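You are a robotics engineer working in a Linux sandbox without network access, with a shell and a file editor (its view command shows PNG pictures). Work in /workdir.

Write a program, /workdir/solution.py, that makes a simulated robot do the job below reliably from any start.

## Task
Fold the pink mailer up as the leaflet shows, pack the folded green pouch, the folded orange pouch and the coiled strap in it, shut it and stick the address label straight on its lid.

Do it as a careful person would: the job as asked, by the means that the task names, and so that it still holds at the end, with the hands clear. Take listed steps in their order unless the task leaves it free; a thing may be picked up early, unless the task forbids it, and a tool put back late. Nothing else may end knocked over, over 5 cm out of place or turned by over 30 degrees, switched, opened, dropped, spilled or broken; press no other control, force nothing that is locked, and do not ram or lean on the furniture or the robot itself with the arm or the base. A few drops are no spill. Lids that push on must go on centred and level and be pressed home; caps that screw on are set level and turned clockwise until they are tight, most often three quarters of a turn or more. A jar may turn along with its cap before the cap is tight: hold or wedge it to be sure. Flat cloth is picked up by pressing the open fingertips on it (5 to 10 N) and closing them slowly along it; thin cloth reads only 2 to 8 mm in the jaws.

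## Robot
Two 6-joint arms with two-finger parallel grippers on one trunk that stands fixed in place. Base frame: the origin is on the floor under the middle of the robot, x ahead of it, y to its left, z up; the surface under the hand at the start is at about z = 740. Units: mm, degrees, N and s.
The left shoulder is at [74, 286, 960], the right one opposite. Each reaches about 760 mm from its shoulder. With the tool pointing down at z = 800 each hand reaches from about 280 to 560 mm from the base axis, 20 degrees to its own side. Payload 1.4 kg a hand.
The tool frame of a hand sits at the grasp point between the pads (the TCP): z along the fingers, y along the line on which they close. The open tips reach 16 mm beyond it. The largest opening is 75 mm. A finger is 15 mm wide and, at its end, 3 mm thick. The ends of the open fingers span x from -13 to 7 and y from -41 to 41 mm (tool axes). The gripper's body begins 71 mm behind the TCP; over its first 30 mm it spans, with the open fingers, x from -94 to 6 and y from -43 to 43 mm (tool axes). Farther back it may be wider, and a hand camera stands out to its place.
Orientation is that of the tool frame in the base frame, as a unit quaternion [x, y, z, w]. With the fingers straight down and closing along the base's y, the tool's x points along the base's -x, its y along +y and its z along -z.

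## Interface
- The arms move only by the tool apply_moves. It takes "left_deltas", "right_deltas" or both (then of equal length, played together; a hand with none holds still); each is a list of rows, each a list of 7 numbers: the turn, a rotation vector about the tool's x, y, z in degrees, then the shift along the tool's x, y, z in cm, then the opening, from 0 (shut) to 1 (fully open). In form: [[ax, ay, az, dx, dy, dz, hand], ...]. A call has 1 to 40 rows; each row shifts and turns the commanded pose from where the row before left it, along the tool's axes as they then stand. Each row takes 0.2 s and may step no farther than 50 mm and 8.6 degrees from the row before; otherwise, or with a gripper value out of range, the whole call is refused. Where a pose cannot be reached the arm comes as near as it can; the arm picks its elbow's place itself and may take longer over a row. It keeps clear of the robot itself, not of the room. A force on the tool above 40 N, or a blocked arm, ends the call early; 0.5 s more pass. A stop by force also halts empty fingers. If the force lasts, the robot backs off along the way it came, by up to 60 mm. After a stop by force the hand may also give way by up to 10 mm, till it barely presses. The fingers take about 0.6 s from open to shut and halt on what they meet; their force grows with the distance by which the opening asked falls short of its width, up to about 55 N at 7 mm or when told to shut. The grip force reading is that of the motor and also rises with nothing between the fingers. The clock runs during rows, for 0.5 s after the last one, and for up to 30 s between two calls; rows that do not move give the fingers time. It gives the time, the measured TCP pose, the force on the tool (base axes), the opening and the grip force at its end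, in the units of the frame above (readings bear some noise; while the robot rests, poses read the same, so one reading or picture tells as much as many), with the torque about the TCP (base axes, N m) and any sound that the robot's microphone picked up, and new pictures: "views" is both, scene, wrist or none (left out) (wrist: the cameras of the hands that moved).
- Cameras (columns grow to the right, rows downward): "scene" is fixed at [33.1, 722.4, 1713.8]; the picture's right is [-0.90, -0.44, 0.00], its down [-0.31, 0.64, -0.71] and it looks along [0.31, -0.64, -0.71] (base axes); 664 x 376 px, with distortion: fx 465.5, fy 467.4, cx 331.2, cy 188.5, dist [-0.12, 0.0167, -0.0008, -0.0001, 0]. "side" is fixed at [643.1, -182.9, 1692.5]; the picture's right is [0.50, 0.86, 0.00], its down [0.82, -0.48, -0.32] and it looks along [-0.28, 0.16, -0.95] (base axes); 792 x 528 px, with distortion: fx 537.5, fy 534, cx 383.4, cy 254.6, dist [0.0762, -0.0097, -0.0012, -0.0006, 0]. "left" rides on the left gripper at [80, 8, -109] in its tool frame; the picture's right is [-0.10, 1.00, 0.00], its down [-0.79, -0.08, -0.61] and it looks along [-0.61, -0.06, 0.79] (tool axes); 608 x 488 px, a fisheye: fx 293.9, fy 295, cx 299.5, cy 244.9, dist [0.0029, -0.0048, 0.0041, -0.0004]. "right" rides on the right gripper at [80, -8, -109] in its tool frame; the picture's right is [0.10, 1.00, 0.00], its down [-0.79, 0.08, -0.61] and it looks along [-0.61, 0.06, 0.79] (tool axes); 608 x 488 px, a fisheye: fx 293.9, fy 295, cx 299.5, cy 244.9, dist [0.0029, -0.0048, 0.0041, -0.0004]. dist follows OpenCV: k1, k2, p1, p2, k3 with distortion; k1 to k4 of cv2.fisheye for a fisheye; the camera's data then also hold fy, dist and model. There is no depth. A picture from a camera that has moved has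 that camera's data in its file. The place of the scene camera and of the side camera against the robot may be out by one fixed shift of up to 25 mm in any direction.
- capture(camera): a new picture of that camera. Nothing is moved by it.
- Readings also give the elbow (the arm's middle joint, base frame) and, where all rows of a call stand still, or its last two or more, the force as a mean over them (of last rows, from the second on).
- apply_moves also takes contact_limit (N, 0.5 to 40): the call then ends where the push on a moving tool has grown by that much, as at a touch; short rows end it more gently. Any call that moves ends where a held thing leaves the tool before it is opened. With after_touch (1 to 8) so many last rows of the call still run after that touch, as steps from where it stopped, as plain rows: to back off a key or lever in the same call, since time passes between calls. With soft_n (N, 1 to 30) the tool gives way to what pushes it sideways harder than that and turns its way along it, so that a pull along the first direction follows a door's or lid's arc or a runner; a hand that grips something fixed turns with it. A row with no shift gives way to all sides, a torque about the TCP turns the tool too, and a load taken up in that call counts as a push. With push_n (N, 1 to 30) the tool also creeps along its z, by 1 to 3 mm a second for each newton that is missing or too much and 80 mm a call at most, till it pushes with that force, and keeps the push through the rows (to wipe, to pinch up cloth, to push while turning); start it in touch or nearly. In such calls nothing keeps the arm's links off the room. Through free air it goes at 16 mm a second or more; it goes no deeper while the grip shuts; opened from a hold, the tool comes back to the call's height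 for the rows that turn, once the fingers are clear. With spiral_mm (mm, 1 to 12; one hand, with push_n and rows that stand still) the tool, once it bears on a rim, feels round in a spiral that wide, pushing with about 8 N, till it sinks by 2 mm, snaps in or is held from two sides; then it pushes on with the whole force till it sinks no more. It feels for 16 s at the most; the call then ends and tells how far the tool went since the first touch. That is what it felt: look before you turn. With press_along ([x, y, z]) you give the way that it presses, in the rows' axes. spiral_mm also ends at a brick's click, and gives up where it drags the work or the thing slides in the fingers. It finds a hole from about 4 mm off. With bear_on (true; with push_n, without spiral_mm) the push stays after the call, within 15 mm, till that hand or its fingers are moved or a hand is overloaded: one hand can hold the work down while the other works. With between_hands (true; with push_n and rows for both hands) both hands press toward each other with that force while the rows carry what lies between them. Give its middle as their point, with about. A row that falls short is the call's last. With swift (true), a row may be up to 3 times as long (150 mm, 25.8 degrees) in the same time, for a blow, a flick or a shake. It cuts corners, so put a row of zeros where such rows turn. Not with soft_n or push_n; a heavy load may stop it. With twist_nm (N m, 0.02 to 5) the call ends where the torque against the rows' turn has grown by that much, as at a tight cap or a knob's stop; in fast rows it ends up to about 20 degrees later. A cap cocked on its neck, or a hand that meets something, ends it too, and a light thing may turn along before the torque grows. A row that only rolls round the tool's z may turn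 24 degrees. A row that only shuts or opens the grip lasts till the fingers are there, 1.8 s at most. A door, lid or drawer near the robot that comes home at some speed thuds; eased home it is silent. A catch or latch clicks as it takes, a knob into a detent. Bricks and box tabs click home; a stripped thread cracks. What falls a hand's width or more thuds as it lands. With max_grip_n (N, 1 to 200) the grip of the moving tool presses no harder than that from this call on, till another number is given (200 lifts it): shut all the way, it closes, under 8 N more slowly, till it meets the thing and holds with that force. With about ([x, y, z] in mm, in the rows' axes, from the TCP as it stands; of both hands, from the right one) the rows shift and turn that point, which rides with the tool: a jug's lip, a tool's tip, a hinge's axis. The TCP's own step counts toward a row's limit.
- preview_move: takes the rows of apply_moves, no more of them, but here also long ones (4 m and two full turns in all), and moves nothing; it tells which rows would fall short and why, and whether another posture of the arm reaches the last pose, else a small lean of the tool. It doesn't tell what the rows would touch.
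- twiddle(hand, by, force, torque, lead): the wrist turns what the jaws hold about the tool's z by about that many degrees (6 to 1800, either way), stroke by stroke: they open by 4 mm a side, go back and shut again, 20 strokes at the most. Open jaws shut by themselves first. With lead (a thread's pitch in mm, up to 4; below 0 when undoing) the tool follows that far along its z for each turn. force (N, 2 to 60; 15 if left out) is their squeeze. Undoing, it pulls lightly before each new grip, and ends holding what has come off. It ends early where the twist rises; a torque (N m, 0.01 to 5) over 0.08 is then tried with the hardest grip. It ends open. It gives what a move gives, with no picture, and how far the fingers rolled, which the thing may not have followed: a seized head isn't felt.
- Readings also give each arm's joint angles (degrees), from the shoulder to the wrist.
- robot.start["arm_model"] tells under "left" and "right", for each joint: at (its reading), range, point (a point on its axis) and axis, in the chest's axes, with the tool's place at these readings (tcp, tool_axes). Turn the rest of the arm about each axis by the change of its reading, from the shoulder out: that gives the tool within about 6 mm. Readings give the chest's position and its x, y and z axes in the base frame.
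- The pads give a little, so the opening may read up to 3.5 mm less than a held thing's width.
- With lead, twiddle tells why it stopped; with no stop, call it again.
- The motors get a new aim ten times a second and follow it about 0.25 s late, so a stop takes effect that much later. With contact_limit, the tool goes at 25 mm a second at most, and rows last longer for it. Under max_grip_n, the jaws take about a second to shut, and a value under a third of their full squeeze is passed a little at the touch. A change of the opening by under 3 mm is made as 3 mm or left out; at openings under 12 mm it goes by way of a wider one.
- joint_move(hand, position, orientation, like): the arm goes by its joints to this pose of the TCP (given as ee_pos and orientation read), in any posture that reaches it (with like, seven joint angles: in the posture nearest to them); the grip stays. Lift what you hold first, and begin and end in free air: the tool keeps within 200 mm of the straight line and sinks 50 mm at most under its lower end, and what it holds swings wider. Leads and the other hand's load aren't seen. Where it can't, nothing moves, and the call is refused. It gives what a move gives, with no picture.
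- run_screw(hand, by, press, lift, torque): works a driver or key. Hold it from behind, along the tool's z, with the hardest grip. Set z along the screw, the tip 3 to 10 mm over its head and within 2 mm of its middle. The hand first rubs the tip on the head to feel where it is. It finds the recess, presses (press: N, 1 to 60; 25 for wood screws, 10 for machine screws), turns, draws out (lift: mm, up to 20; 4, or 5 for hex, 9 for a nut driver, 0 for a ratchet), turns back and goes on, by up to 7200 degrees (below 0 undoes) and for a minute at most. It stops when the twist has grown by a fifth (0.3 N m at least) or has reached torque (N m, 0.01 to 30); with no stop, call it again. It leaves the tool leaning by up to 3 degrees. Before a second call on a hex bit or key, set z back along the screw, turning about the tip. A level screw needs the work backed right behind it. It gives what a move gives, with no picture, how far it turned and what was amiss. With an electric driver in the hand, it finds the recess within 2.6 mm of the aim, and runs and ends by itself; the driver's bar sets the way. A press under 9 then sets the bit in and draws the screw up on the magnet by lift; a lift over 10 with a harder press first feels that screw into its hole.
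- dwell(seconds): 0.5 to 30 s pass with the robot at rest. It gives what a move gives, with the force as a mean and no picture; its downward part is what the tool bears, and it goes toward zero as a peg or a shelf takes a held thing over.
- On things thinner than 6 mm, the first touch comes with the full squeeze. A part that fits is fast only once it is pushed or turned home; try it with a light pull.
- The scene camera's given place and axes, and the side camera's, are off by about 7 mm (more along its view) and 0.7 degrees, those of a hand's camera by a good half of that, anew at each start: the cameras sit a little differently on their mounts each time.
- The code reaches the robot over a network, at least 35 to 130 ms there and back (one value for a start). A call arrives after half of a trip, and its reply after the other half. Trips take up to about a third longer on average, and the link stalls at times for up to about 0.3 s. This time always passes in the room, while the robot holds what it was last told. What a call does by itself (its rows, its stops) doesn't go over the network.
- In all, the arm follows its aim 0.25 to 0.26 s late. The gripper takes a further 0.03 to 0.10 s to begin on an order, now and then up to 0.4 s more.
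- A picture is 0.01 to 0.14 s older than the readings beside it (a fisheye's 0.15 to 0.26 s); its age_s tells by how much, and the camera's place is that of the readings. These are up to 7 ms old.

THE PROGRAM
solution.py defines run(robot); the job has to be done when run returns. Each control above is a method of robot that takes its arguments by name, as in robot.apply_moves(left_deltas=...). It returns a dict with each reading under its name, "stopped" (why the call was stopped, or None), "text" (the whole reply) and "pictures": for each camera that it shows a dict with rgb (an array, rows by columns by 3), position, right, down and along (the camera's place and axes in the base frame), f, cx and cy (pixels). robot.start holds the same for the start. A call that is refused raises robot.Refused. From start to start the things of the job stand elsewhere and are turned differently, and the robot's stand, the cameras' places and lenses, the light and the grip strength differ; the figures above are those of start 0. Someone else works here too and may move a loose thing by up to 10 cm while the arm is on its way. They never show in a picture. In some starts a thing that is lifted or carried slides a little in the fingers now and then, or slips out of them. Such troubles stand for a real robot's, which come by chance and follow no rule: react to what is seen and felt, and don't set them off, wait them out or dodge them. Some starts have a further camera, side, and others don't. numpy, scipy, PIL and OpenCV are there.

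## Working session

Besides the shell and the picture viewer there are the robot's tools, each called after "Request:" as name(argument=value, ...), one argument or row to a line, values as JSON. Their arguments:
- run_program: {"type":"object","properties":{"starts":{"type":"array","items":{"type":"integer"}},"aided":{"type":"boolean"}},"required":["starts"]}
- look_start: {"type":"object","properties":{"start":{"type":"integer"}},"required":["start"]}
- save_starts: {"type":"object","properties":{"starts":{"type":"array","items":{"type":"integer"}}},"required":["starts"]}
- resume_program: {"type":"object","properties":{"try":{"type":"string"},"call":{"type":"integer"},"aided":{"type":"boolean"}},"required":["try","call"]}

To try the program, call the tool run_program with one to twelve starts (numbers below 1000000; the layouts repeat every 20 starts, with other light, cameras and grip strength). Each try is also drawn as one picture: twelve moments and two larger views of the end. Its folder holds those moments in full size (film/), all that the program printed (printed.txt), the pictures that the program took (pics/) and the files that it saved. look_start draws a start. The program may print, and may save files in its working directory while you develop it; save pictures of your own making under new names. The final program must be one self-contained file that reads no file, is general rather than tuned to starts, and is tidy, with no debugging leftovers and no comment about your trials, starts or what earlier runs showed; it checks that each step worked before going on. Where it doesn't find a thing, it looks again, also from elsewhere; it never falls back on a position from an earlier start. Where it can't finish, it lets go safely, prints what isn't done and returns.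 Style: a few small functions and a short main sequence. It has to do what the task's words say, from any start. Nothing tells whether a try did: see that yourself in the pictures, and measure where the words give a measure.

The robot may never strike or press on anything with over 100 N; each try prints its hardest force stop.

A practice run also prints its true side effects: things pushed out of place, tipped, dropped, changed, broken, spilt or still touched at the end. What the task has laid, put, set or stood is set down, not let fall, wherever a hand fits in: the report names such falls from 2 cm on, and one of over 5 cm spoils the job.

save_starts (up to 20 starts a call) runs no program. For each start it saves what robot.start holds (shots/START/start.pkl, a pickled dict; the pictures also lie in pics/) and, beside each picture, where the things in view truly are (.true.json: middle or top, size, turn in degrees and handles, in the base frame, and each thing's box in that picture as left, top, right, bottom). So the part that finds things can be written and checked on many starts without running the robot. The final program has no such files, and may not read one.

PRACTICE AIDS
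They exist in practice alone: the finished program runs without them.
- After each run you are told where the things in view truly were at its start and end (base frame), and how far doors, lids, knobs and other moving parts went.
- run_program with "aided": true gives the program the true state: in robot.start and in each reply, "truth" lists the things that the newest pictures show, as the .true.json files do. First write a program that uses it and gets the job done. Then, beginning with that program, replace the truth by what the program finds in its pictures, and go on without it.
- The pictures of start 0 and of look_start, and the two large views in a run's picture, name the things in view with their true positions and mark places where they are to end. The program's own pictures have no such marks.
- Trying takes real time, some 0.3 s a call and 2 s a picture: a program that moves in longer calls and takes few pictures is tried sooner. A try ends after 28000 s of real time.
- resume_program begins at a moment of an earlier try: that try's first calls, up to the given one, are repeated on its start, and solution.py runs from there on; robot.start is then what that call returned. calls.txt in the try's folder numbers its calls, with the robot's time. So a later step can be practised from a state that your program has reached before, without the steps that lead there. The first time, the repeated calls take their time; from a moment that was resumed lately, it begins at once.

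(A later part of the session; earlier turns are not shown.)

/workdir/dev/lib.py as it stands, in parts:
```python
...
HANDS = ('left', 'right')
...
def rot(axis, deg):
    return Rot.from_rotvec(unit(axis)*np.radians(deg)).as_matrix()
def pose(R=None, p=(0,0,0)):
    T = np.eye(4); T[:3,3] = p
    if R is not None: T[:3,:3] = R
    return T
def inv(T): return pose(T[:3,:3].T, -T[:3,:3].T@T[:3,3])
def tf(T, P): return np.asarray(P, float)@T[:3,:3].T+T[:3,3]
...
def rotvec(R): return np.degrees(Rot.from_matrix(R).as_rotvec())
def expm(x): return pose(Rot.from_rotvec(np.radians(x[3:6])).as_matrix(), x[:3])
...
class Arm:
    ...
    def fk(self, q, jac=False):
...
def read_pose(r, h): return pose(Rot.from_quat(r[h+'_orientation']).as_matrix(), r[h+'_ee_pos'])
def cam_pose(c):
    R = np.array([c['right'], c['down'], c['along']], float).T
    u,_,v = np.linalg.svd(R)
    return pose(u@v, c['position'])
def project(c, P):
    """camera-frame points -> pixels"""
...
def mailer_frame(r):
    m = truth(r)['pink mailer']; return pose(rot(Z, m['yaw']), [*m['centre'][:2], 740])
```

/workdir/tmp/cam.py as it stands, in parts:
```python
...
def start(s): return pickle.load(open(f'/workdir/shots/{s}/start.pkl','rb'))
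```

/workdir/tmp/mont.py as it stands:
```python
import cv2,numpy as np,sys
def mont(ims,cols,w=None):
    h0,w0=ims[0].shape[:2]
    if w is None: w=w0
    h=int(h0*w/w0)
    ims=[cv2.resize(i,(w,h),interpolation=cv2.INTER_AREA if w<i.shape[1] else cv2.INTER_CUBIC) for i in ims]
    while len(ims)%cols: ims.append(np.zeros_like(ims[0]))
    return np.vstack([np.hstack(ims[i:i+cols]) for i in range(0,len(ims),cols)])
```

Request:
run_program(
  starts=[1,2],
  aided=true,
)

```text
start 1: the program ran to its end; ended at 103 s after 89 calls; force stops 0; side effects: none; picture: runs/004_start1/film.png
truly, at the start (base frame, mm): pink mailer middle [390.0, 30.0, 741.0], turned -79.0 degrees; folded green pouch middle [590.0, -368.0, 749.0], turned -75.0 degrees; pink mailer inside top [394.0, 31.0, 743.0], turned -79.0 degrees; folded orange pouch middle [447.0, -394.0, 749.0], turned 95.0 degrees; coiled strap middle [584.0, -140.0, 749.0], turned -96.0 degrees; address label middle [617.0, 230.0, 815.0], turned -74.0 degrees; pink mailer left inner wall middle [353.0, 220.0, 741.0], turned to 0.0 degrees (shut 90.0, open 0.0); pink mailer left wall top middle [359.0, 188.0, 741.0], turned to 0.0 degrees (shut 90.0, open 0.0); pink mailer left outer wall middle [366.0, 154.0, 741.0], turned to -0.0 degrees (shut 90.0, open 0.0); pink mailer left front ear middle [283.0, 129.0, 741.0], turned to -0.0 degrees (shut 90.0, open 0.0); pink mailer left back ear middle [452.0, 162.0, 741.0], turned to 0.0 degrees (shut 90.0, open 0.0); pink mailer left lid wing middle [539.0, 168.0, 741.0], turned to 0.0 degrees (shut 90.0, open 0.0)
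truly, at the end (base frame, mm): pink mailer middle [390.0, 30.0, 741.0], turned -79.0 degrees; folded green pouch middle [590.0, -368.0, 749.0], turned -75.0 degrees; pink mailer inside top [394.0, 31.0, 743.0], turned -79.0 degrees; folded orange pouch middle [447.0, -394.0, 749.0], turned 95.0 degrees; coiled strap middle [584.0, -140.0, 749.0], turned -96.0 degrees; address label middle [617.0, 230.0, 815.0], turned -74.0 degrees; pink mailer left inner wall middle [353.0, 220.0, 741.0], turned to 0.0 degrees (shut 90.0, open 0.0); pink mailer left wall top middle [359.0, 188.0, 741.0], turned to 0.0 degrees (shut 90.0, open 0.0); pink mailer left outer wall middle [366.0, 154.0, 741.0], turned to -0.0 degrees (shut 90.0, open 0.0); pink mailer right inner wall middle [426.0, -160.0, 741.0], turned to 0.0 degrees (shut 90.0, open 0.0); pink mailer left front ear middle [283.0, 129.0, 741.0], turned to -0.0 degrees (shut 90.0, open 0.0); pink mailer left back ear middle [452.0, 162.0, 741.0], turned to 0.0 degrees (shut 90.0, open 0.0); pink mailer right wall top middle [420.0, -127.0, 741.0], turned to 0.0 degrees (shut 90.0, open 0.0); pink mailer right front ear middle [328.0, -101.0, 741.0], turned to -0.0 degrees (shut 90.0, open 0.0); pink mailer right outer wall middle [414.0, -94.0, 741.0], turned to -0.0 degrees (shut 90.0, open 0.0); pink mailer left lid wing middle [539.0, 168.0, 741.0], turned to 0.0 degrees (shut 90.0, open 0.0)
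truly, parts that move: pink mailer left inner wall turns from 90 (shut) to 0 (open) degrees: 0 at the start, 0 to 0 on the way, 0 at the end; pink mailer left wall top turns from 90 (shut) to 0 (open) degrees: 0 at the start, 0 to 0 on the way, 0 at the end; pink mailer left outer wall turns from 90 (shut) to 0 (open) degrees: -0 at the start, -0 to -0 on the way, -0 at the end; pink mailer left front ear turns from 90 (shut) to 0 (open) degrees: -0 at the start, -0 to -0 on the way, -0 at the end; pink mailer left back ear turns from 90 (shut) to 0 (open) degrees: 0 at the start, 0 to 0 on the way, 0 at the end; pink mailer left lid wing turns from 90 (shut) to 0 (open) degrees: 0 at the start, 0 to 0 on the way, 0 at the end; pink mailer right inner wall turns from 90 (shut) to 0 (open) degrees: 0 at the start, 0 to 0 on the way, 0 at the end; pink mailer right front ear turns from 90 (shut) to 0 (open) degrees: -0 at the start, -0 to -0 on the way, -0 at the end
left [ 33.2  12.  128.3   3.  109.3  11.7] fk err [0.3 0.4 0.5] [0.  0.1 0.1]
left [ 23.   46.5  74.7  43.   66.7 -21.6] fk err [-0.2  0.2 -0.1] [0.1 0.  0.1]
left [ 30.9  20.9 109.8  23.1  85.9  70.4] fk err [-0.1 -0.4  0. ] [0.  0.  0.1]
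left [  4.9  26.6 111.   21.4  63.9  60.7] fk err [-0.3 -0.2  0.1] [0. 0. 0.]
left [33.2 29.6 93.3 54.  96.5 63.6] fk err [-0.2 -0.5 -0.1] [ 0.1 -0.   0.1]
left [ 34.4  27.2 109.    6.3  97.4  55.4] fk err [-0.3  0.3  0.3] [-0.1 -0.1  0. ]
left [28.5 23.  99.8 42.3 89.7 36.6] fk err [-0.3 -0.1 -0.1] [0.  0.  0.1]
left [ 49.4  50.4  57.5  76.8 111.9   4.9] fk err [0.2 0.1 0. ] [ 0.1  0.1 -0. ]
left [ 52.3  39.8  81.7  57.7 111.  -22.8] fk err [0.  0.3 0.4] [ 0.   0.1 -0. ]
left [ 23.    6.7 136.9  -1.9  99.   65.4] fk err [-0.   0.2  0.3] [-0.   0.   0.1]
left [ 30.9  29.9  98.9  26.2 110.6 -35.7] fk err [ 0.1 -0.1  0.3] [-0.   0.1 -0. ]
left [ 31.6   1.4 130.5  16.3  82.7 -29.7] fk err [ 0.1 -0.1  0.3] [0.1 0.1 0.1]
left [ 26.4  10.2 135.3  -4.   72.4 -17.4] fk err [ 0.4 -0.4  0.1] [0.1 0.1 0.1]
left [37.5 63.4 39.8 72.  99.4 -7.3] fk err [-0.1 -0.4 -0.1] [ 0.  -0.   0.1]
right [25.1 35.5 82.3 38.9 85.2 43.7] fk err [ 0.1 -0.2 -0.2] [-0.1  0.1  0.1]
right [ 41.8  25.7 120.1   0.9 110.8 -32. ] fk err [ 0.3 -0.6  0.3] [-0.   0.1 -0.1]
right [32.6 30.9 98.4 31.2 78.8  2.3] fk err [ 0.2 -0.4 -0. ] [0.  0.  0.2]
right [32.6 51.  55.5 50.5 92.6 20.1] fk err [ 0.1 -0.3  0.3] [-0.   0.1  0. ]
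right [ 51.4  40.2  87.7  28.6 103.1  -7.2] fk err [ 0.2 -0.4  0.3] [0.  0.1 0.1]
right [ 36.1  42.3  85.8  35.3 107.8  60.2] fk err [-0.1 -0.   0.3] [-0.   0.   0.1]
right [ 40.3  60.1  54.2  70.6 111.8 -26. ] fk err [ 0.3 -0.1  0.2] [-0.1  0.1  0.1]
right [ 49.6  65.5  40.3  74.9  96.7 -68.7] fk err [ 0.4 -0.3  0.1] [-0.1  0.1  0.1]
right [ 41.4  40.5  84.5  31.2  99.4 -63.8] fk err [ 0.3 -0.7  0.4] [-0.   0.1  0. ]
right [27.6 61.2 60.2 49.4 59.2 21.3] fk err [ 0.  -0.5 -0. ] [0.1 0.  0.1]
right [ 25.5  36.5  78.4  56.2  70.2 -25.9] fk err [ 0.  -0.3 -0. ] [-0.  0.  0.]
right [39.1 60.7 52.6 48.1 98.2  5.5] fk err [-0.1  0.1 -0.2] [-0.1  0.  -0. ]
right [ 40.6  40.9  78.7  40.6  71.  -21.2] fk err [ 0.1 -0.2  0.7] [-0.1  0.1 -0. ]
right [20.6 43.  77.7 35.8 68.9 30.9] fk err [-0.3 -0.1 -0.3] [-0. -0. -0.]

start 2: the program ran to its end; ended at 107 s after 89 calls; force stops 0; side effects: none; picture: runs/004_start2/film.png
truly, at the start (base frame, mm): pink mailer middle [386.0, 62.0, 741.0], turned -87.0 degrees; folded green pouch middle [393.0, -261.0, 749.0], turned -82.0 degrees; pink mailer inside top [390.0, 62.0, 743.0], turned -87.0 degrees; folded orange pouch middle [282.0, -381.0, 749.0], turned -125.0 degrees; coiled strap middle [514.0, -123.0, 749.0], turned 172.0 degrees; address label middle [563.0, 319.0, 815.0], turned -85.0 degrees; pink mailer front wall middle [299.0, 57.0, 741.0], turned to 0.0 degrees (shut 90.0, open 0.0); pink mailer left front ear middle [294.0, 175.0, 741.0], turned to -0.0 degrees (shut 90.0, open 0.0); pink mailer left outer wall middle [379.0, 188.0, 741.0], turned to -0.0 degrees (shut 90.0, open 0.0); pink mailer left wall top middle [377.0, 222.0, 741.0], turned to 0.0 degrees (shut 90.0, open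 0.0); pink mailer right front ear middle [306.0, -60.0, 741.0], turned to -0.0 degrees (shut 90.0, open 0.0); pink mailer back wall middle [473.0, 67.0, 741.0], turned to -0.0 degrees (shut 90.0, open 0.0); pink mailer right outer wall middle [393.0, -64.0, 741.0], turned to -0.0 degrees (shut 90.0, open 0.0); pink mailer left back ear middle [465.0, 184.0, 741.0], turned to 0.0 degrees (shut 90.0, open 0.0); pink mailer left inner wall middle [375.0, 255.0, 741.0], turned to 0.0 degrees (shut 90.0, open 0.0); pink mailer right wall top middle [394.0, -98.0, 741.0], turned to 0.0 degrees (shut 90.0, open 0.0)
truly, at the end (base frame, mm): pink mailer middle [386.0, 62.0, 741.0], turned -87.0 degrees; folded green pouch middle [393.0, -261.0, 749.0], turned -82.0 degrees; pink mailer inside top [390.0, 62.0, 743.0], turned -87.0 degrees; folded orange pouch middle [282.0, -381.0, 749.0], turned -125.0 degrees; coiled strap middle [514.0, -123.0, 749.0], turned 172.0 degrees; address label middle [563.0, 319.0, 815.0], turned -85.0 degrees; pink mailer left inner wall middle [375.0, 255.0, 741.0], turned to 0.0 degrees (shut 90.0, open 0.0); pink mailer left wall top middle [377.0, 222.0, 741.0], turned to 0.0 degrees (shut 90.0, open 0.0); pink mailer left front ear middle [294.0, 175.0, 741.0], turned to -0.0 degrees (shut 90.0, open 0.0); pink mailer left outer wall middle [379.0, 188.0, 741.0], turned to -0.0 degrees (shut 90.0, open 0.0); pink mailer left back ear middle [465.0, 184.0, 741.0], turned to 0.0 degrees (shut 90.0, open 0.0); pink mailer right inner wall middle [396.0, -131.0, 741.0], turned to 0.0 degrees (shut 90.0, open 0.0); label feeder middle [606.0, 323.0, 777.0], turned -85.0 degrees; pink mailer right wall top middle [394.0, -98.0, 741.0],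 turned to 0.0 degrees (shut 90.0, open 0.0); pink mailer right front ear middle [306.0, -60.0, 741.0], turned to -0.0 degrees (shut 90.0, open 0.0); pink mailer front wall middle [299.0, 57.0, 741.0], turned to 0.0 degrees (shut 90.0, open 0.0)
truly, parts that move: pink mailer front wall turns from 90 (shut) to 0 (open) degrees: 0 at the start, 0 to 0 on the way, 0 at the end; pink mailer left front ear turns from 90 (shut) to 0 (open) degrees: -0 at the start, -0 to -0 on the way, -0 at the end; pink mailer left outer wall turns from 90 (shut) to 0 (open) degrees: -0 at the start, -0 to -0 on the way, -0 at the end; pink mailer left wall top turns from 90 (shut) to 0 (open) degrees: 0 at the start, 0 to 0 on the way, 0 at the end; pink mailer right front ear turns from 90 (shut) to 0 (open) degrees: -0 at the start, -0 to -0 on the way, -0 at the end; pink mailer back wall turns from 90 (shut) to 0 (open) degrees: -0 at the start, -0 to -0 on the way, -0 at the end; pink mailer right outer wall turns from 90 (shut) to 0 (open) degrees: -0 at the start, -0 to -0 on the way, -0 at the end; pink mailer left back ear turns from 90 (shut) to 0 (open) degrees: 0 at the start, 0 to 0 on the way, 0 at the end
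left [ 28.6  11.1 129.    2.8 109.2  11.8] fk err [-0.1 -0.7  0.5] [0. 0. 0.]
left [ 20.7  44.5  77.9  41.5  66.2 -21.9] fk err [ 0.2 -0.6  0.7] [0.1 0.1 0. ]
left [ 27.3  17.2 114.7  21.9  85.4  69.9] fk err [ 0.6 -0.2  0.5] [0.  0.1 0. ]
left [  1.8  28.  108.6  22.2  64.2  60.5] fk err [ 0.2 -0.   0.6] [-0.1  0.1 -0.1]
left [28.4 25.5 98.9 51.8 96.5 63.4] fk err [ 0.4 -0.2  0.5] [-0.1  0.2  0. ]
left [ 32.5  23.8 114.6   4.1  97.8  55.7] fk err [ 0.1 -0.5  0.2] [ 0.   0.1 -0. ]
left [ 24.1  20.2 103.7  40.8  89.7  36.9] fk err [-0.1 -0.6  0.4] [ 0.1 -0.   0.2]
left [ 46.4  43.2  69.9  71.5 111.6   5.1] fk err [-0.  -0.2 -0.3] [-0.   0.   0.1]
left [ 49.   34.5  90.3  54.4 110.8 -22.4] fk err [-0.4 -0.2 -0. ] [-0.1  0.   0.1]
left [ 18.6   6.6 137.4  -2.6  99.1  65.3] fk err [ 0.4 -0.3  0. ] [-0.  0.  0.]
left [ 28.5  30.9  97.5  26.4 110.9 -35.7] fk err [0.  0.2 0.3] [-0.1  0.1  0.1]
left [ 26.   -0.9 132.2  16.7  82.9 -29.2] fk err [ 0.1 -0.2  0.3] [ 0.  -0.   0.1]
left [ 21.2   8.1 137.6  -4.   72.2 -18. ] fk err [-0.1 -0.3  0.3] [-0.  0. -0.]
left [36.  57.  52.3 65.9 99.4 -7. ] fk err [ 0.1 -0.5 -0.1] [-0.  0.  0.]
right [28.1 34.7 83.7 38.5 85.3 43.6] fk err [0.3 0.3 0. ] [ 0.  0. -0.]
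right [ 46.5  25.5 120.7   0.7 110.8 -32.3] fk err [-0.   0.2  0.1] [ 0.   0.  -0.1]
right [37.4 32.7 95.7 32.3 78.8  2.4] fk err [ 0.3 -0.1  0. ] [ 0.   0.  -0.2]
right [34.9 50.6 56.4 50.1 92.9 20.4] fk err [0.3 0.4 0.2] [-0.1 -0.  -0.1]
right [ 53.9  45.   79.4  32.4 103.2  -7.2] fk err [-0.2 -0.6 -0.2] [ 0.  -0.  -0.1]
right [ 33.2  59.1  37.8  79.   84.5 -64.1] fk err [ 0.2  0.3 -0.5] [-0.  -0.  -0.1]
right [ 39.   43.6  84.6  36.  107.6  60.4] fk err [ 0.3 -0.4  0.5] [ 0.1  0.  -0.1]
right [ 44.5  58.9  56.1  69.8 111.8 -26.1] fk err [0.1 0.  0.3] [ 0.  -0.   0.1]
right [ 44.   41.   84.   31.6  99.9 -63.6] fk err [ 0.  -0.2 -0.3] [ 0.1 -0.2 -0. ]
right [30.5 64.  55.  51.5 59.4 21.3] fk err [ 0.1 -0.   0.4] [ 0.1  0.1 -0. ]
right [ 30.2  36.2  79.   56.1  70.5 -26.2] fk err [ 0.3  0.1 -0.1] [ 0.1 -0.  -0.1]
right [41.1 63.3 48.  50.  98.2  5.5] fk err [0.7 0.5 0.1] [ 0.   0.1 -0.1]
right [ 43.7  45.8  70.5  44.   71.2 -21.1] fk err [-0.3  0.1 -0.3] [ 0.  -0.  -0.1]
right [23.3 42.4 79.7 35.1 69.1 30.6] fk err [-0.2  0.3 -0.1] [-0.  -0.1 -0.1]
```

```bash
cd /workdir
cat > tmp/t1.py <<'E'
import sys,glob; sys.path.insert(0,'/workdir/dev'); sys.path.insert(0,'/workdir/tmp')
from lib import *
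from mont import mont
half=[(0,-107),(7,-110),(10,-117.2),(92.4,-117.2),(93,-114.5),(121,-114),(144.5,-99),(144.5,-63),(141,-59.5),(96,-59.5),(96,-58),(156.8,-58),(156.8,-54),(223,-51),(223,51),(156.8,54),(156.8,58),(96,58),(96,59.5),(141,59.5),(144.5,63),(144.5,99),(121,114),(93,114.5),(92.4,117.3),(85,117.3),(85,120),(103,126),(118,140),(137,168),(137,203),(86,222),(85,227),(79.5,227),(79.5,262),(74,276),(60,282),(0,282)]
out=np.array(half+[(-u,v) for u,v in half[::-1]])
ims=[]
for f in sorted(glob.glob('runs/004_start1/snap*'))[0:28:5]:
    c=pickle.load(open(f,'rb')); M=mailer_frame(c)
    P=np.concatenate([np.linspace(out[i-1],out[i],8) for i in range(len(out))]); P=np.c_[P,np.full(len(P),2.7)]
    px=project(c,tf(inv(cam_pose(c))@M,P)); im=c['rgb'][...,::-1].copy()
    for p in px.astype(int): cv2.circle(im,tuple(map(int,p)),1,(0,255,0),-1)
    ims.append(im)
cv2.imwrite('tmp/o.png',mont(ims,3,560))
E
python3 tmp/t1.py
```

```text
(no output)
```

View /workdir/tmp/o.png

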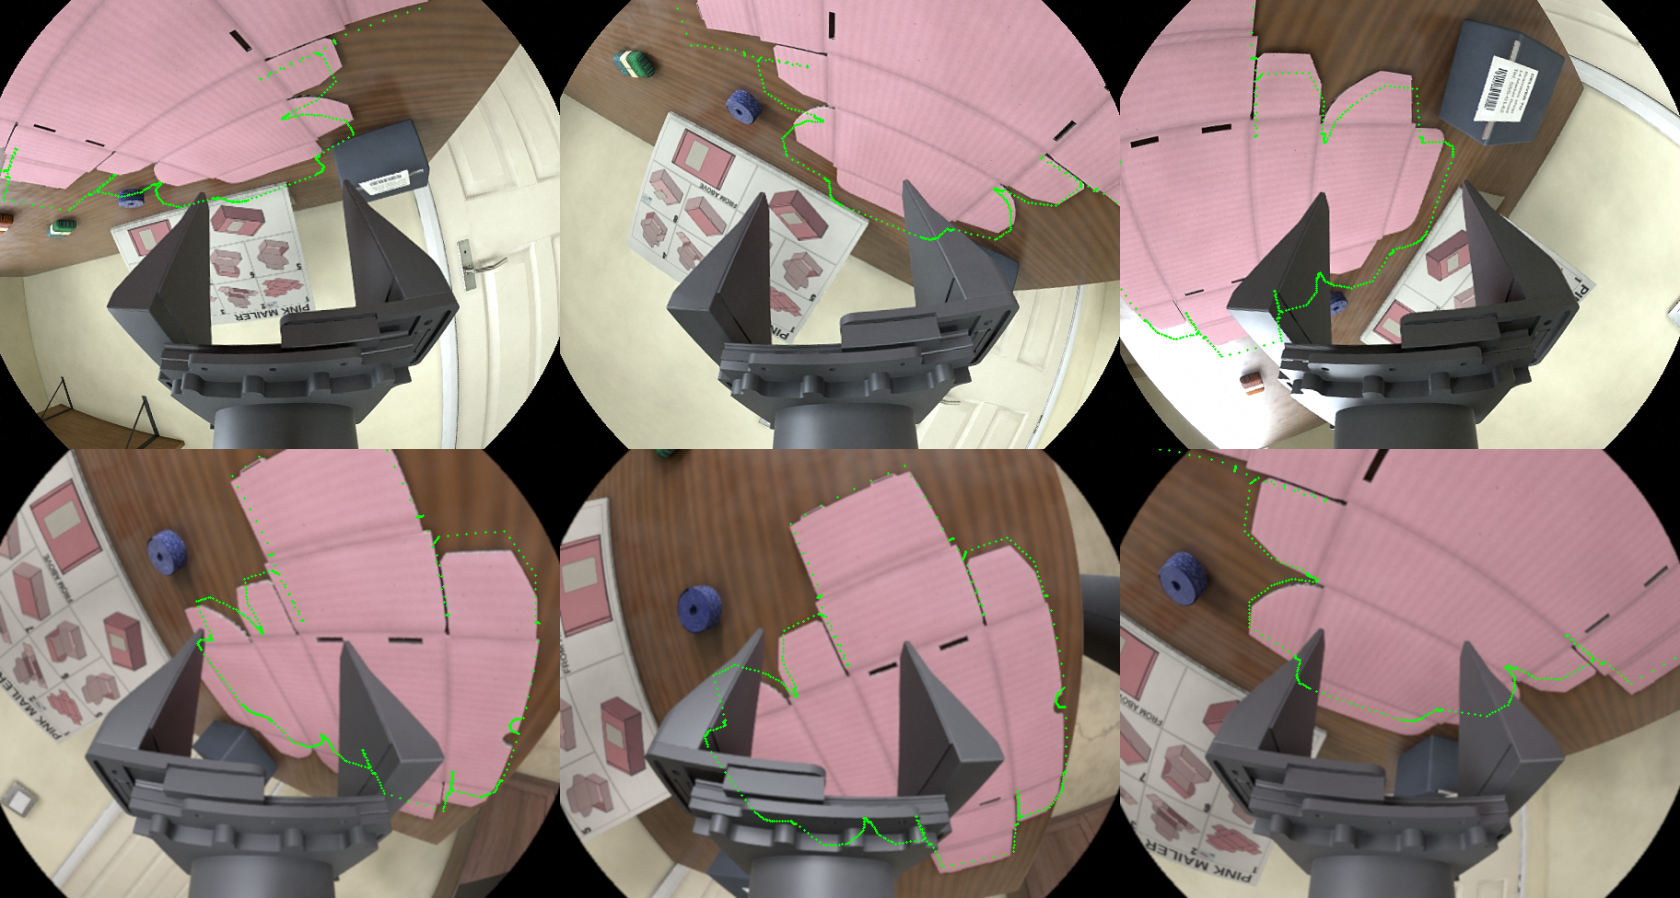

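```bash
cd /workdir; cat > dev/flat.py <<'E'
from lib import *
from scipy import ndimage
TH=2.7
half=[(0,-107),(7,-110),(10,-117.2),(92.4,-117.2),(93,-114.5),(121,-114),(144.5,-99),(144.5,-63),(141,-59.5),(96,-59.5),(96,-58),(156.8,-58),(156.8,-54),(223,-51),(223,51),(156.8,54),(156.8,58),(96,58),(96,59.5),(141,59.5),(144.5,63),(144.5,99),(121,114),(93,114.5),(92.4,117.3),(85,117.3),(85,120),(103,126),(118,140),(137,168),(137,203),(86,222),(85,227),(79.5,227),(79.5,262),(74,276),(60,282),(0,282)]
def sample(poly,step=5):
    poly=np.array(poly,float); P=[];N=[]
    for a,b in zip(poly,np.roll(poly,-1,0)):
        L=np.linalg.norm(b-a)
        if L<4: continue
        n=max(1,int(L/step))
        for s in (np.arange(n)+.5)/n: P.append(a+(b-a)*s); N.append([(b-a)[1]/L,-(b-a)[0]/L])
    return np.array(P),np.array(N)
def model(half):
    out=half+[(-u,v) for u,v in half[::-1]]
    P,N=sample(out)
    keep=~((np.abs(np.abs(P[:,1])-59)<2)&(np.abs(P[:,0])<144))&~((np.abs(P[:,1]-118)<5)&(np.abs(P[:,0])<100))
    P,N=P[keep],N[keep]
    return np.c_[P,np.full(len(P),TH)],np.c_[N,np.zeros(len(N))]
def magenta(rgb):
    f=cv2.GaussianBlur(rgb.astype(np.float32),(0,0),0.8)
    return (f[...,0]+f[...,2]-2*f[...,1]), f.sum(2)/3
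def grab(img,px): return cv2.remap(img,px[...,0].astype(np.float32),px[...,1].astype(np.float32),cv2.INTER_LINEAR,borderValue=np.nan if img.ndim==2 else 0)
def fit(c,C,P,N,radii=(36,28,20,14,8,5,4,4),mask=None):
    """C: camera pose in the mailer frame"""
    m,I=magenta(c['rgb']); q=np.clip(m/(I+15),0.03,0.25)
    for rad in radii:
        Pc=tf(inv(C),P); px=project(c,Pc); t=project(c,tf(inv(C),P+np.cross(Z,N)*.5))-px
        n=np.c_[t[:,1],-t[:,0]]; n/=np.linalg.norm(n,axis=1)[:,None]
        n*=np.sign(((project(c,tf(inv(C),P+N*.5))-px)*n).sum(1))[:,None]
        s=np.arange(-rad-3,rad+3.01,.5); pts=px[:,None]+s[None,:,None]*n[:,None]
        prof=grab(q,pts); g=prof[:,:-6]-prof[:,6:]; g=ndimage.gaussian_filter1d(np.nan_to_num(g),1,axis=1); ss=s[3:-3]
        k=np.argmax(g*(1-.5*(ss/(rad+2))**2),1); st=g[np.arange(len(k)),k]
        d=ss[k]
        # subpixel: half level of the linear magenta
        pl=grab(m,px[:,None]+(d[:,None]+np.arange(-3,3.01,.5))[...,None]*n[:,None])
        hi=pl[:,:2].mean(1);lo=pl[:,-2:].mean(1)
        d=d+(np.clip((pl-lo[:,None])/(hi-lo+1e-6)[:,None],0,1).sum(1)-6.5)*.5
        o=px+(d+4)[:,None]*n
        col=grab(c['rgb'].astype(np.float32),o[:,None])[:,0]
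        ok=(st>0.09)&np.isfinite(d)&(Pc[:,2]>0)
        if mask is not None: ok&=grab(mask.astype(np.float32),(px+np.nan_to_num(d)[:,None]*n)[:,None])[:,0]<.01
        d=np.nan_to_num(d)
        Jm=np.stack([((project(c,tf(inv(C@expm(e*.01)),P))-px)*n).sum(1)/.01 for e in np.eye(6)],1)
        x=np.zeros(6)
        for _ in range(8):
            r=d-Jm@x; w=ok/(1+(r/(max(rad/6,.6)))**2)**2
            H=(Jm*w[:,None]).T@Jm+np.diag([.01]*3+[.1]*3)
            x=np.linalg.solve(H,(Jm*w[:,None]).T@d)
        C=C@expm(x)
    scale=((project(c,tf(inv(C),P+N*.5))-project(c,tf(inv(C),P)))*n).sum(1)*2
    return C,dict(r=r,ok=ok,w=w,H=H,px=px,scale=scale)
E
cat > tmp/t2.py <<'E'
import sys,glob; sys.path.insert(0,'/workdir/dev'); sys.path.insert(0,'/workdir/tmp')
from flat import *
from mont import mont
P,N=model(half)
# gripper masks from pixel-wise darkness over all pictures
masks={}
for h in HANDS:
    A=np.array([pickle.load(open(f,'rb'))['rgb'] for f in sorted(glob.glob(f'runs/004_start1/snap*{h}*'))]).astype(float)
    dark=(np.median(A.mean(3),0)<95)&(np.median(np.ptp(A,axis=3),0)<14)
    masks[h]=cv2.dilate(cv2.morphologyEx(dark.astype(np.uint8),cv2.MORPH_CLOSE,np.ones((9,9))),np.ones((15,15)))
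res=[];R=[]
acc=np.zeros((len(P),2))
k=2; u,v=np.meshgrid(np.arange(-240,240,1/k),np.arange(295,-130,-1/k)); G=np.stack([u,v,u*0+TH],-1); S=np.zeros(u.shape+(3,));W=np.zeros(u.shape)
for run in ('004_start1','004_start2'):
  for f in sorted(glob.glob(f'runs/{run}/snap*'))[:28]:
    c=pickle.load(open(f,'rb')); M=mailer_frame(c); C0=inv(M)@cam_pose(c)
    C,i=fit(c,C0,P,N,mask=masks[c['cam']])
    T0=read_pose(c['read'],c['cam']); T=M@C@inv(cam_pose(c))@T0
    good=i['ok']&(np.abs(i['r'])<1.5)
    print(run[-1],c['cam'],np.array(c['read'][c['cam']+'_joint angles'])[J],'tcp err',T[:3,3]-T0[:3,3],'rot(base)',rotvec(T[:3,:3]@T0[:3,:3].T),'tool',rotvec(T0[:3,:3].T@T[:3,:3]),good.sum(),i['ok'].sum(),np.std(i['r'][good]).round(2))
    R.append(dict(run=run,h=c['cam'],q=np.array(c['read'][c['cam']+'_joint angles'])[J],C=M@C,C0=cam_pose(c),T0=T0,H=i['H'],f=f))
    Pc=tf(inv(C),G); px=project(c,Pc); w=np.nan_to_num(1-grab(masks[c['cam']].astype(np.float32),px))*(Pc[...,2]>0)*(1/np.linalg.norm(Pc,axis=2)*200)**10*(np.hypot(px[...,0]-c['cx'],px[...,1]-c['cy'])<290)
    if good.sum()>60: S+=w[...,None]*grab(c['rgb'].astype(np.float32),px);W+=w
pickle.dump(R,open('tmp/cal.pkl','wb'))
im=(S/(W[...,None]+1e-9))[...,::-1].astype(np.uint8).copy()
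cv2.imwrite('tmp/ortho.png',im)
E
python3 tmp/t2.py
```

```text
1 left [ 33.2  12.  128.3   3.  109.3  11.7] tcp err [-2.3 -8.3 12.8] rot(base) [-1.7 -3.2  2. ] tool [-0.9 -3.2 -2.5] 204 204 0.34
1 left [ 23.   46.5  74.7  43.   66.7 -21.6] tcp err [ 1.9 -6.   4.5] rot(base) [-0.8 -2.8  1.2] tool [-1.8 -2.6  0.2] 170 179 0.55
1 left [ 30.9  20.9 109.8  23.1  85.9  70.4] tcp err [ 0.7 -2.2  6.4] rot(base) [-1.  -2.8  1.8] tool [ 2.4 -2.3 -1.2] 214 214 0.48
1 left [  4.9  26.6 111.   21.4  63.9  60.7] tcp err [0.1 1.8 3.6] rot(base) [ 0.5 -2.6  1.7] tool [ 1.9 -2.5 -0. ] 174 183 0.51
1 left [33.2 29.6 93.3 54.  96.5 63.6] tcp err [ 2.2 -5.1  2. ] rot(base) [-0.9 -3.4  1.6] tool [ 2.3 -2.5 -2. ] 230 232 0.46
1 left [ 34.4  27.2 109.    6.3  97.4  55.4] tcp err [-0.6 -3.7 10.2] rot(base) [-1.5 -2.8  2. ] tool [ 1.6 -2.9 -1.8] 153 154 0.43
1 left [28.5 23.  99.8 42.3 89.7 36.6] tcp err [ 2.2 -5.9  4.4] rot(base) [-0.7 -3.3  1.6] tool [ 0.9 -3.4 -1.3] 218 226 0.4
1 left [ 49.4  50.4  57.5  76.8 111.9   4.9] tcp err [ -1.3 -14.6  -3.2] rot(base) [-2.1 -3.9  1.5] tool [-1.2 -3.3 -3. ] 195 197 0.4
1 left [ 52.3  39.8  81.7  57.7 111.  -22.8] tcp err [ -3.6 -15.7  -1.7] rot(base) [-1.9 -3.4  1.6] tool [-2.5 -2.  -2.8] 183 185 0.41
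1 left [ 23.    6.7 136.9  -1.9  99.   65.4] tcp err [-2.  -2.1 12.2] rot(base) [-1.3 -2.9  1.6] tool [ 2.3 -2.1 -1.8] 186 194 0.38
1 left [ 30.9  29.9  98.9  26.2 110.6 -35.7] tcp err [ -2.8 -11.    8.8] rot(base) [-1.5 -3.5  1.7] tool [-2.7 -1.8 -2.5] 177 177 0.49
1 left [ 31.6   1.4 130.5  16.3  82.7 -29.7] tcp err [-0.7 -9.2 11.4] rot(base) [-1.4 -2.9  1.8] tool [-2.7 -2.3 -1. ] 227 231 0.44
1 left [ 26.4  10.2 135.3  -4.   72.4 -17.4] tcp err [-1.3 -7.7 12.3] rot(base) [-1.1 -2.8  1.7] tool [-2.2 -2.7 -0.2] 249 251 0.45
1 left [37.5 63.4 39.8 72.  99.4 -7.3] tcp err [ 1.2 -8.8  0.7] rot(base) [-1.6 -3.3  1.3] tool [-1.3 -3.2 -1.8] 163 170 0.42
1 right [25.1 35.5 82.3 38.9 85.2 43.7] tcp err [ 5.4 -6.1 -6. ] rot(base) [-0.3  2.4  2. ] tool [ 0.6  2.8 -1.3] 176 190 0.56
1 right [ 41.8  25.7 120.1   0.9 110.8 -32. ] tcp err [  6.1  -1.9 -11.2] rot(base) [-2.   2.9  2.2] tool [-2.8  1.4 -2.7] 220 228 0.49
1 right [32.6 30.9 98.4 31.2 78.8  2.3] tcp err [ 4.9 -1.2 -4.4] rot(base) [-0.6  2.4  2. ] tool [-1.3  2.7 -1.1] 205 216 0.41
1 right [32.6 51.  55.5 50.5 92.6 20.1] tcp err [ 5.1 -2.9 -5.3] rot(base) [-1.5  2.8  1.9] tool [ 0.2  3.2 -1.8] 163 173 0.53
1 right [ 51.4  40.2  87.7  28.6 103.1  -7.2] tcp err [  6.8  -4.8 -10.2] rot(base) [-2.5  2.7  1.9] tool [-1.7  3.  -2.3] 179 183 0.45
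1 right [ 36.1  42.3  85.8  35.3 107.8  60.2] tcp err [ 6.2 -8.8 -6. ] rot(base) [-0.8  3.8  1.8] tool [ 1.6  3.2 -2.3] 154 161 0.5
1 right [ 40.3  60.1  54.2  70.6 111.8 -26. ] tcp err [ 4.5 -2.6 -9.9] rot(base) [-0.5  3.5  0.8] tool [-2.7  1.4 -1.9] 168 181 0.47
1 right [ 49.6  65.5  40.3  74.9  96.7 -68.7] tcp err [  0.6  -7.  -10.4] rot(base) [-0.8  2.8  0.9] tool [-2.7 -0.7 -1.2] 119 120 0.36
1 right [ 41.4  40.5  84.5  31.2  99.4 -63.8] tcp err [ -1.2  -0.1 -13.1] rot(base) [-1.6  2.5  2.4] tool [-2.9 -0.1 -2.4] 192 207 0.51
1 right [27.6 61.2 60.2 49.4 59.2 21.3] tcp err [ 7.3 -3.8 -3.2] rot(base) [0.3 2.1 1.5] tool [-0.6  2.6 -0.3] 120 120 0.33
1 right [ 25.5  36.5  78.4  56.2  70.2 -25.9] tcp err [ 2.7  2.5 -2.8] rot(base) [0.4 2.2 1.5] tool [-2.3  1.2 -0.6] 210 219 0.49
1 right [39.1 60.7 52.6 48.1 98.2  5.5] tcp err [ 6.  -5.  -6.9] rot(base) [-1.7  3.1  1.6] tool [-0.9  3.3 -1.8] 136 136 0.41
1 right [ 40.6  40.9  78.7  40.6  71.  -21.2] tcp err [ 4.4 -2.8 -5.9] rot(base) [-1.2  2.1  1.7] tool [-1.9  2.1 -0.6] 175 178 0.48
1 right [20.6 43.  77.7 35.8 68.9 30.9] tcp err [ 4.3 -1.8 -1.3] rot(base) [-0.5  2.3  1.9] tool [ 0.5  2.9 -0.7] 159 169 0.5
2 left [ 28.6  11.1 129.    2.8 109.2  11.8] tcp err [ 7.  -4.1  1.4] rot(base) [-2.1  0.1  0.7] tool [ 1.1 -0.1 -1.9] 174 178 0.49
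2 left [ 20.7  44.5  77.9  41.5  66.2 -21.9] tcp err [ 5.8 -5.4 -0.4] rot(base) [-2.   0.7  0.6] tool [ 1.6 -1.2 -1.1] 181 196 0.42
2 left [ 27.3  17.2 114.7  21.9  85.4  69.9] tcp err [ 8.4  3.  -2.6] rot(base) [-1.9  0.6  0.9] tool [ 1.   1.1 -1.6] 182 196 0.49
2 left [  1.8  28.  108.6  22.2  64.2  60.5] tcp err [ 6.2  4.1 -0.8] rot(base) [-2.2 -0.8  0.9] tool [ 2.1  0.7 -1.1] 148 170 0.62
2 left [28.4 25.5 98.9 51.8 96.5 63.4] tcp err [ 7.6  2.3 -5.7] rot(base) [-2.2 -0.1  1.9] tool [ 1.5  1.2 -2.2] 181 187 0.5
2 left [ 32.5  23.8 114.6   4.1  97.8  55.7] tcp err [7.9 5.9 0.4] rot(base) [-2.6  0.6  0.1] tool [ 1.7  1.2 -1.7] 153 160 0.47
2 left [ 24.1  20.2 103.7  40.8  89.7  36.9] tcp err [ 8.1 -2.4 -3.3] rot(base) [-2.   0.3  1.3] tool [ 1.5  0.5 -1.7] 224 235 0.51
2 left [ 46.4  43.2  69.9  71.5 111.6   5.1] tcp err [  4.6  -3.6 -13. ] rot(base) [-2.3  0.2  2.4] tool [ 1.9 -0.4 -2.7] 191 201 0.49
2 left [ 49.   34.5  90.3  54.4 110.8 -22.4] tcp err [  0.7  -6.4 -13.5] rot(base) [-1.7  0.4  2.2] tool [ 1.2 -0.7 -2.4] 176 178 0.55
2 left [ 18.6   6.6 137.4  -2.6  99.1  65.3] tcp err [7.4 3.  2.5] rot(base) [-2.5  0.1  0.1] tool [ 1.1  1.5 -1.7] 175 183 0.51
2 left [ 28.5  30.9  97.5  26.4 110.9 -35.7] tcp err [ 4.4 -7.2 -4.2] rot(base) [-1.8  0.3  1.3] tool [ 0.9 -0.5 -2. ] 158 168 0.57
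2 left [ 26.   -0.9 132.2  16.7  82.9 -29.2] tcp err [  2.8 -10.7   1.3] rot(base) [-1.7  0.4  0.6] tool [ 0.7 -1.  -1.3] 220 225 0.47
2 left [ 21.2   8.1 137.6  -4.   72.2 -18. ] tcp err [ 2.5 -8.4  4.6] rot(base) [-1.6  0.3  0.4] tool [ 0.8 -0.9 -1.2] 234 234 0.48
2 left [36.  57.  52.3 65.9 99.4 -7. ] tcp err [ 6.9 -2.6 -8.9] rot(base) [-2.2  0.8  1.6] tool [ 2.  -0.6 -1.9] 152 166 0.51
2 right [28.1 34.7 83.7 38.5 85.3 43.6] tcp err [ 1.8 -5.  -6.6] rot(base) [-2.6  0.7 -1.9] tool [ 3.1 -0.5  1.1] 192 198 0.57
2 right [ 46.5  25.5 120.7   0.7 110.8 -32.3] tcp err [ 3.7 -6.7 -5.2] rot(base) [-2.2 -0.1 -1.8] tool [1.  2.6 0.1] 220 229 0.43
2 right [37.4 32.7 95.7 32.3 78.8  2.4] tcp err [ 2.8 -4.8 -6.6] rot(base) [-2.9  0.4 -1.5] tool [2.5 1.9 1.1] 201 214 0.42
2 right [34.9 50.6 56.4 50.1 92.9 20.4] tcp err [ 0.8 -2.  -5.2] rot(base) [-3.1  0.7 -1.7] tool [3.3 1.3 0.6] 174 179 0.5
2 right [ 53.9  45.   79.4  32.4 103.2  -7.2] tcp err [ 5.  -7.4 -7.9] rot(base) [-2.9 -0.4 -1.8] tool [2.2 2.5 0.3] 178 181 0.46
2 right [ 33.2  59.1  37.8  79.   84.5 -64.1] tcp err [-1.4 -3.  -3.9] rot(base) [-2.8 -0.1 -1.2] tool [-0.1  2.8  1.2] 223 243 0.54
2 right [ 39.   43.6  84.6  36.  107.6  60.4] tcp err [ 4.2 -8.6 -4.8] rot(base) [-2.4  0.4 -1.8] tool [ 2.9 -0.7  0.7] 158 167 0.46
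2 right [ 44.5  58.9  56.1  69.8 111.8 -26.1] tcp err [ 4.9 -4.3 -2.8] rot(base) [-2.5 -1.3 -1.2] tool [1.7 2.3 1. ] 177 190 0.47
2 right [ 44.   41.   84.   31.6  99.9 -63.6] tcp err [ 0.  -3.9 -6.9] rot(base) [-2.6 -0.1 -1.5] tool [-0.6  2.9  0.3] 196 211 0.54
2 right [30.5 64.  55.  51.5 59.4 21.3] tcp err [ 2.2 -4.5 -8.7] rot(base) [-3.3  1.1 -1. ] tool [3.  0.9 1.9] 118 118 0.34
2 right [ 30.2  36.2  79.   56.1  70.5 -26.2] tcp err [-0.  -3.  -5.3] rot(base) [-3.1  0.4 -1.3] tool [1.7 2.5 1.5] 222 233 0.39
2 right [41.1 63.3 48.  50.  98.2  5.5] tcp err [ 3.1 -6.5 -5.2] rot(base) [-3.1  0.3 -1.9] tool [2.9 2.1 0.8] 128 128 0.4
2 right [ 43.7  45.8  70.5  44.   71.2 -21.1] tcp err [ 3.8 -6.5 -9. ] rot(base) [-3.5  0.3 -1.7] tool [1.7 3.1 1.6] 164 169 0.4
2 right [23.3 42.4 79.7 35.1 69.1 30.6] tcp err [ 0.4 -1.5 -5.6] rot(base) [-3.   1.6 -1.7] tool [3.4 0.6 1.6] 175 179 0.52
```

View /workdir/tmp/ortho.png

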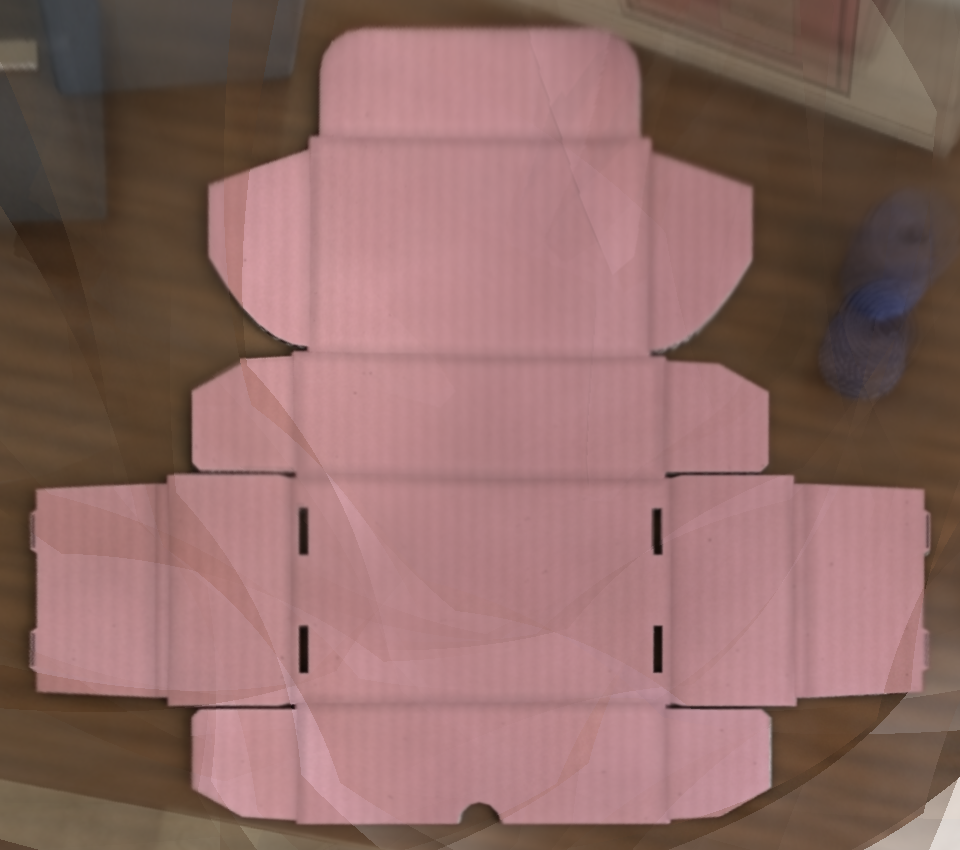

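```bash
cd /workdir; python3 - <<'E'
import re
s=open('dev/flat.py').read()
s=re.sub(r'half=\[.*\]\n','half=[(0,-106.5),(7,-109.5),(10,-116.6),(93.5,-116.6),(93.5,-115),(120,-113),(144,-99.5),(144,-63.5),(140,-59.5),(96,-59.5),(96,-57.6),(156.3,-57.6),(156.3,-53),(222,-50.3),(222,50.3),(156.3,53),(156.3,57.6),(96,57.6),(96,59.5),(140,59.5),(144,63.5),(144,99.5),(120,113),(93.5,115),(93.5,117.3),(85,117.3),(85,121),(97.5,123.5),(109,131),(120,142.5),(135.7,165),(135.7,202),(85,220),(85,226.7),(80,226.7),(80,260),(78,269),(74,275.5),(68,279.5),(60,281),(0,281)]\n',s,count=1)
open('dev/flat.py','w').write(s)
E
python3 tmp/t2.py | awk '{print $NF}' | tr '\n' ' '
cat > tmp/t3.py <<'E'
import sys; sys.path.insert(0,'/workdir/dev')
from lib import *
from scipy.optimize import least_squares
np.set_printoptions(precision=2)
R=pickle.load(open('tmp/cal.pkl','rb'))
def grav(arm,q):
    T,Jm,P,A=arm.fk(q,True)
    coms=[(P[1]+P[2])/2,(P[2]+P[3])/2,(P[3]+P[4])/2,P[5],tf(T,[-40,0,-100])]; m=[1.3,1.0,.4,.35,.7]
    return np.array([sum(A[j]@np.cross((c-P[j])/1000,[0,0,-9.81*mm]) for k,(c,mm) in enumerate(zip(coms,m)) if k+1>=j) for j in range(6)])
for run in ('004_start1','004_start2'):
    s=pickle.load(open(f'shots/{run[-1]}/start.pkl','rb'))
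    for h in HANDS:
        arm=Arm(s,h); D=[r for r in R if r['run']==run and r['h']==h]
        G=[grav(arm,r['q']) for r in D]
        for name,free in (('off',[*range(6)]),('off+mount',[*range(12)]),('off+mount+base',[*range(18)]),('off+mount+sag',[*range(12),18,19,20,21,22]),('all',[*range(23)])):
            sig=np.array([2]*6+[3]*3+[.5]*3+[1]*3+[.4]*3+[.2,.2,1,1,1])
            def res(y,raw=False):
                x=np.zeros(23);x[free]=y;o=[]
                for r,g in zip(D,G):
                    q=r['q']; F0=arm.fk(q); F=arm.fk(q+x[:6]+np.r_[0,x[18:23]]*g)
                    C=pose(None,[350,0,740])@expm(x[12:18])@pose(None,[-350,0,-740])@F@inv(F0)@r['C0']@expm(x[6:12])
                    E=inv(r['C'])@C; e=np.r_[E[:3,3],rotvec(E[:3,:3])]
                    tcp=(r['C']@E@inv(r['C0'])@r['T0'])[:3,3]-(r['C']@inv(r['C0'])@r['T0'])[:3,3]
                    o.append(np.r_[tcp,e[3:]])
                o=np.array(o)
                return o if raw else np.r_[(o/[.7,.7,.7,.25,.25,.25]).ravel(),y/sig[free]]
            y=least_squares(res,np.zeros(len(free))).x
            print(run[-1],h,name,'rms',np.sqrt((res(y,True)**2).mean(0)), y if name in('all','off+mount') else '')
E
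python3 tmp/t3.py
```

```text
0.32 0.53 0.51 0.43 0.48 0.37 0.39 0.37 0.41 0.49 0.35 0.43 0.46 0.35 0.51 0.58 0.43 0.44 0.44 0.55 0.58 0.29 0.43 0.41 0.51 0.31 0.48 0.46 0.46 0.37 0.54 0.51 0.55 0.48 0.54 0.46 0.45 0.44 0.46 0.46 0.49 0.4 0.52 0.46 0.42 0.46 0.4 0.52 0.51 0.55 0.47 0.37 0.42 0.3 0.44 0.47 1 left off rms [1.6  4.43 3.76 0.36 0.34 0.41] 
1 left off+mount rms [1.93 2.73 2.53 0.4  0.42 0.43] [ 1.19 -1.1   2.72 -4.48  1.25  2.38 -0.4   6.09 -1.62 -0.32  0.33  0.14]
1 left off+mount+base rms [0.54 1.19 1.03 0.18 0.21 0.12] 
1 left off+mount+sag rms [1.1  2.5  1.53 0.49 0.38 0.44] 
1 left all rms [0.5  1.07 0.82 0.21 0.2  0.13] [ 1.01 -1.09  0.51 -2.53  0.52  1.32  1.11  4.75  2.62 -0.05  0.24  0.   -2.4   0.81  0.23 -0.08 -1.37  1.25  0.13 -0.08  0.48  0.85  0.18]
1 right off rms [3.33 2.93 2.47 0.43 0.29 0.26] 
1 right off+mount rms [2.18 2.27 1.55 0.29 0.39 0.26] [-1.29  1.68 -2.11  2.61 -1.92 -2.48  1.41  2.74  6.36  0.59  0.05 -0.28]
1 right off+mount+base rms [1.44 1.19 0.96 0.14 0.23 0.15] 
1 right off+mount+sag rms [1.59 2.05 1.24 0.43 0.3  0.27] 
1 right all rms [1.3  1.2  0.8  0.19 0.22 0.15] [-1.86  1.11 -0.68  1.76 -2.66 -1.78  0.83  1.61  6.55  0.15  0.   -0.2   3.15  1.81 -0.81 -0.99 -0.4   1.17 -0.04  0.06  0.83  0.51 -0.07]
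2 left off rms [1.66 4.93 2.99 0.41 0.32 0.21] 
2 left off+mount rms [0.91 1.62 1.71 0.24 0.33 0.2 ] [-0.75 -0.29  1.36 -1.92 -1.83  1.12 -1.06  4.39  8.35  0.29  0.03  0.05]
2 left off+mount+base rms [0.78 1.36 0.94 0.23 0.28 0.15] 
2 left off+mount+sag rms [0.72 1.47 1.25 0.28 0.34 0.22] 
2 left all rms [0.76 1.27 0.9  0.22 0.28 0.16] [-1.02 -0.47  0.93 -1.35 -2.35  1.11 -0.12  3.39 10.07  0.27 -0.02 -0.07 -0.42  0.5   0.56  0.42 -0.76 -0.02  0.08 -0.06  0.35  0.27  0.23]
2 right off rms [2.23 2.45 1.85 0.3  0.28 0.21] 
2 right off+mount rms [1.79 2.09 1.62 0.25 0.3  0.2 ] [ 0.06  0.76 -0.7   1.57  2.03  0.97  0.19 -0.03  4.66  0.34 -0.36 -0.18]
2 right off+mount+base rms [1.5  1.42 0.72 0.17 0.17 0.17] 
2 right off+mount+sag rms [1.47 1.96 1.48 0.31 0.23 0.21] 
2 right all rms [1.38 1.38 0.7  0.17 0.17 0.14] [-0.55  0.39 -0.5   1.24  1.15  1.41 -0.53 -1.05  4.81  0.1  -0.26 -0.04  2.52  1.65 -0.8  -0.92 -0.84  0.77 -0.01  0.11  0.84  0.55 -0.09]
```

```bash
cd /workdir; cat > tmp/t4.py <<'E'
import sys,glob; sys.path.insert(0,'/workdir/dev'); sys.path.insert(0,'/workdir/tmp')
from flat import *
from mont import mont
ims=[]
for run in ('004_start1','004_start2'):
  for h in HANDS:
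    cs=[pickle.load(open(f,'rb')) for f in sorted(glob.glob(f'runs/{run}/snap*{h}*'))]
    c=cs[0]; K=inv(cam_pose(c))@read_pose(c['read'],h)
    print(h,inv(K)[:3,3],c['f'],c['cx'],c['cy'],c['dist'])
    for sg in (-1,1):
        # rectify on to the plane x=7
        y,z=np.meshgrid(sg*39+np.arange(-20,20,.1),np.arange(26,-24,-.1))
        px=project(c,tf(K,np.stack([y*0+7,y,z],-1)))
        S=[grab(k['rgb'].astype(np.float32),px) for k in cs]
        sc=[np.mean(s[...,0]+s[...,2]-2*s[...,1]) for s in S]
        im=np.mean([S[i] for i in np.argsort(sc)[-3:]],0)[...,::-1].astype(np.uint8).copy()
        cv2.line(im,(0,100),(399,100),(0,255,0),1); xx=int(200-sg*15); cv2.line(im,(xx,0),(xx,499),(0,255,0),1)
        ims.append(im)
cv2.imwrite('tmp/o.png',mont(ims,4,320))
E
python3 tmp/t4.py
```

```text
left [  79.4    8.5 -109.3] 293.9 299.5 244.9 [ 0. -0.  0. -0.]
right [  80.5   -8.2 -109.3] 293.9 299.5 244.9 [ 0. -0.  0. -0.]
left [  80.6    7.5 -110. ] 293.9 299.5 244.9 [ 0. -0.  0. -0.]
right [  79.7   -7.6 -109. ] 293.9 299.5 244.9 [ 0. -0.  0. -0.]
```

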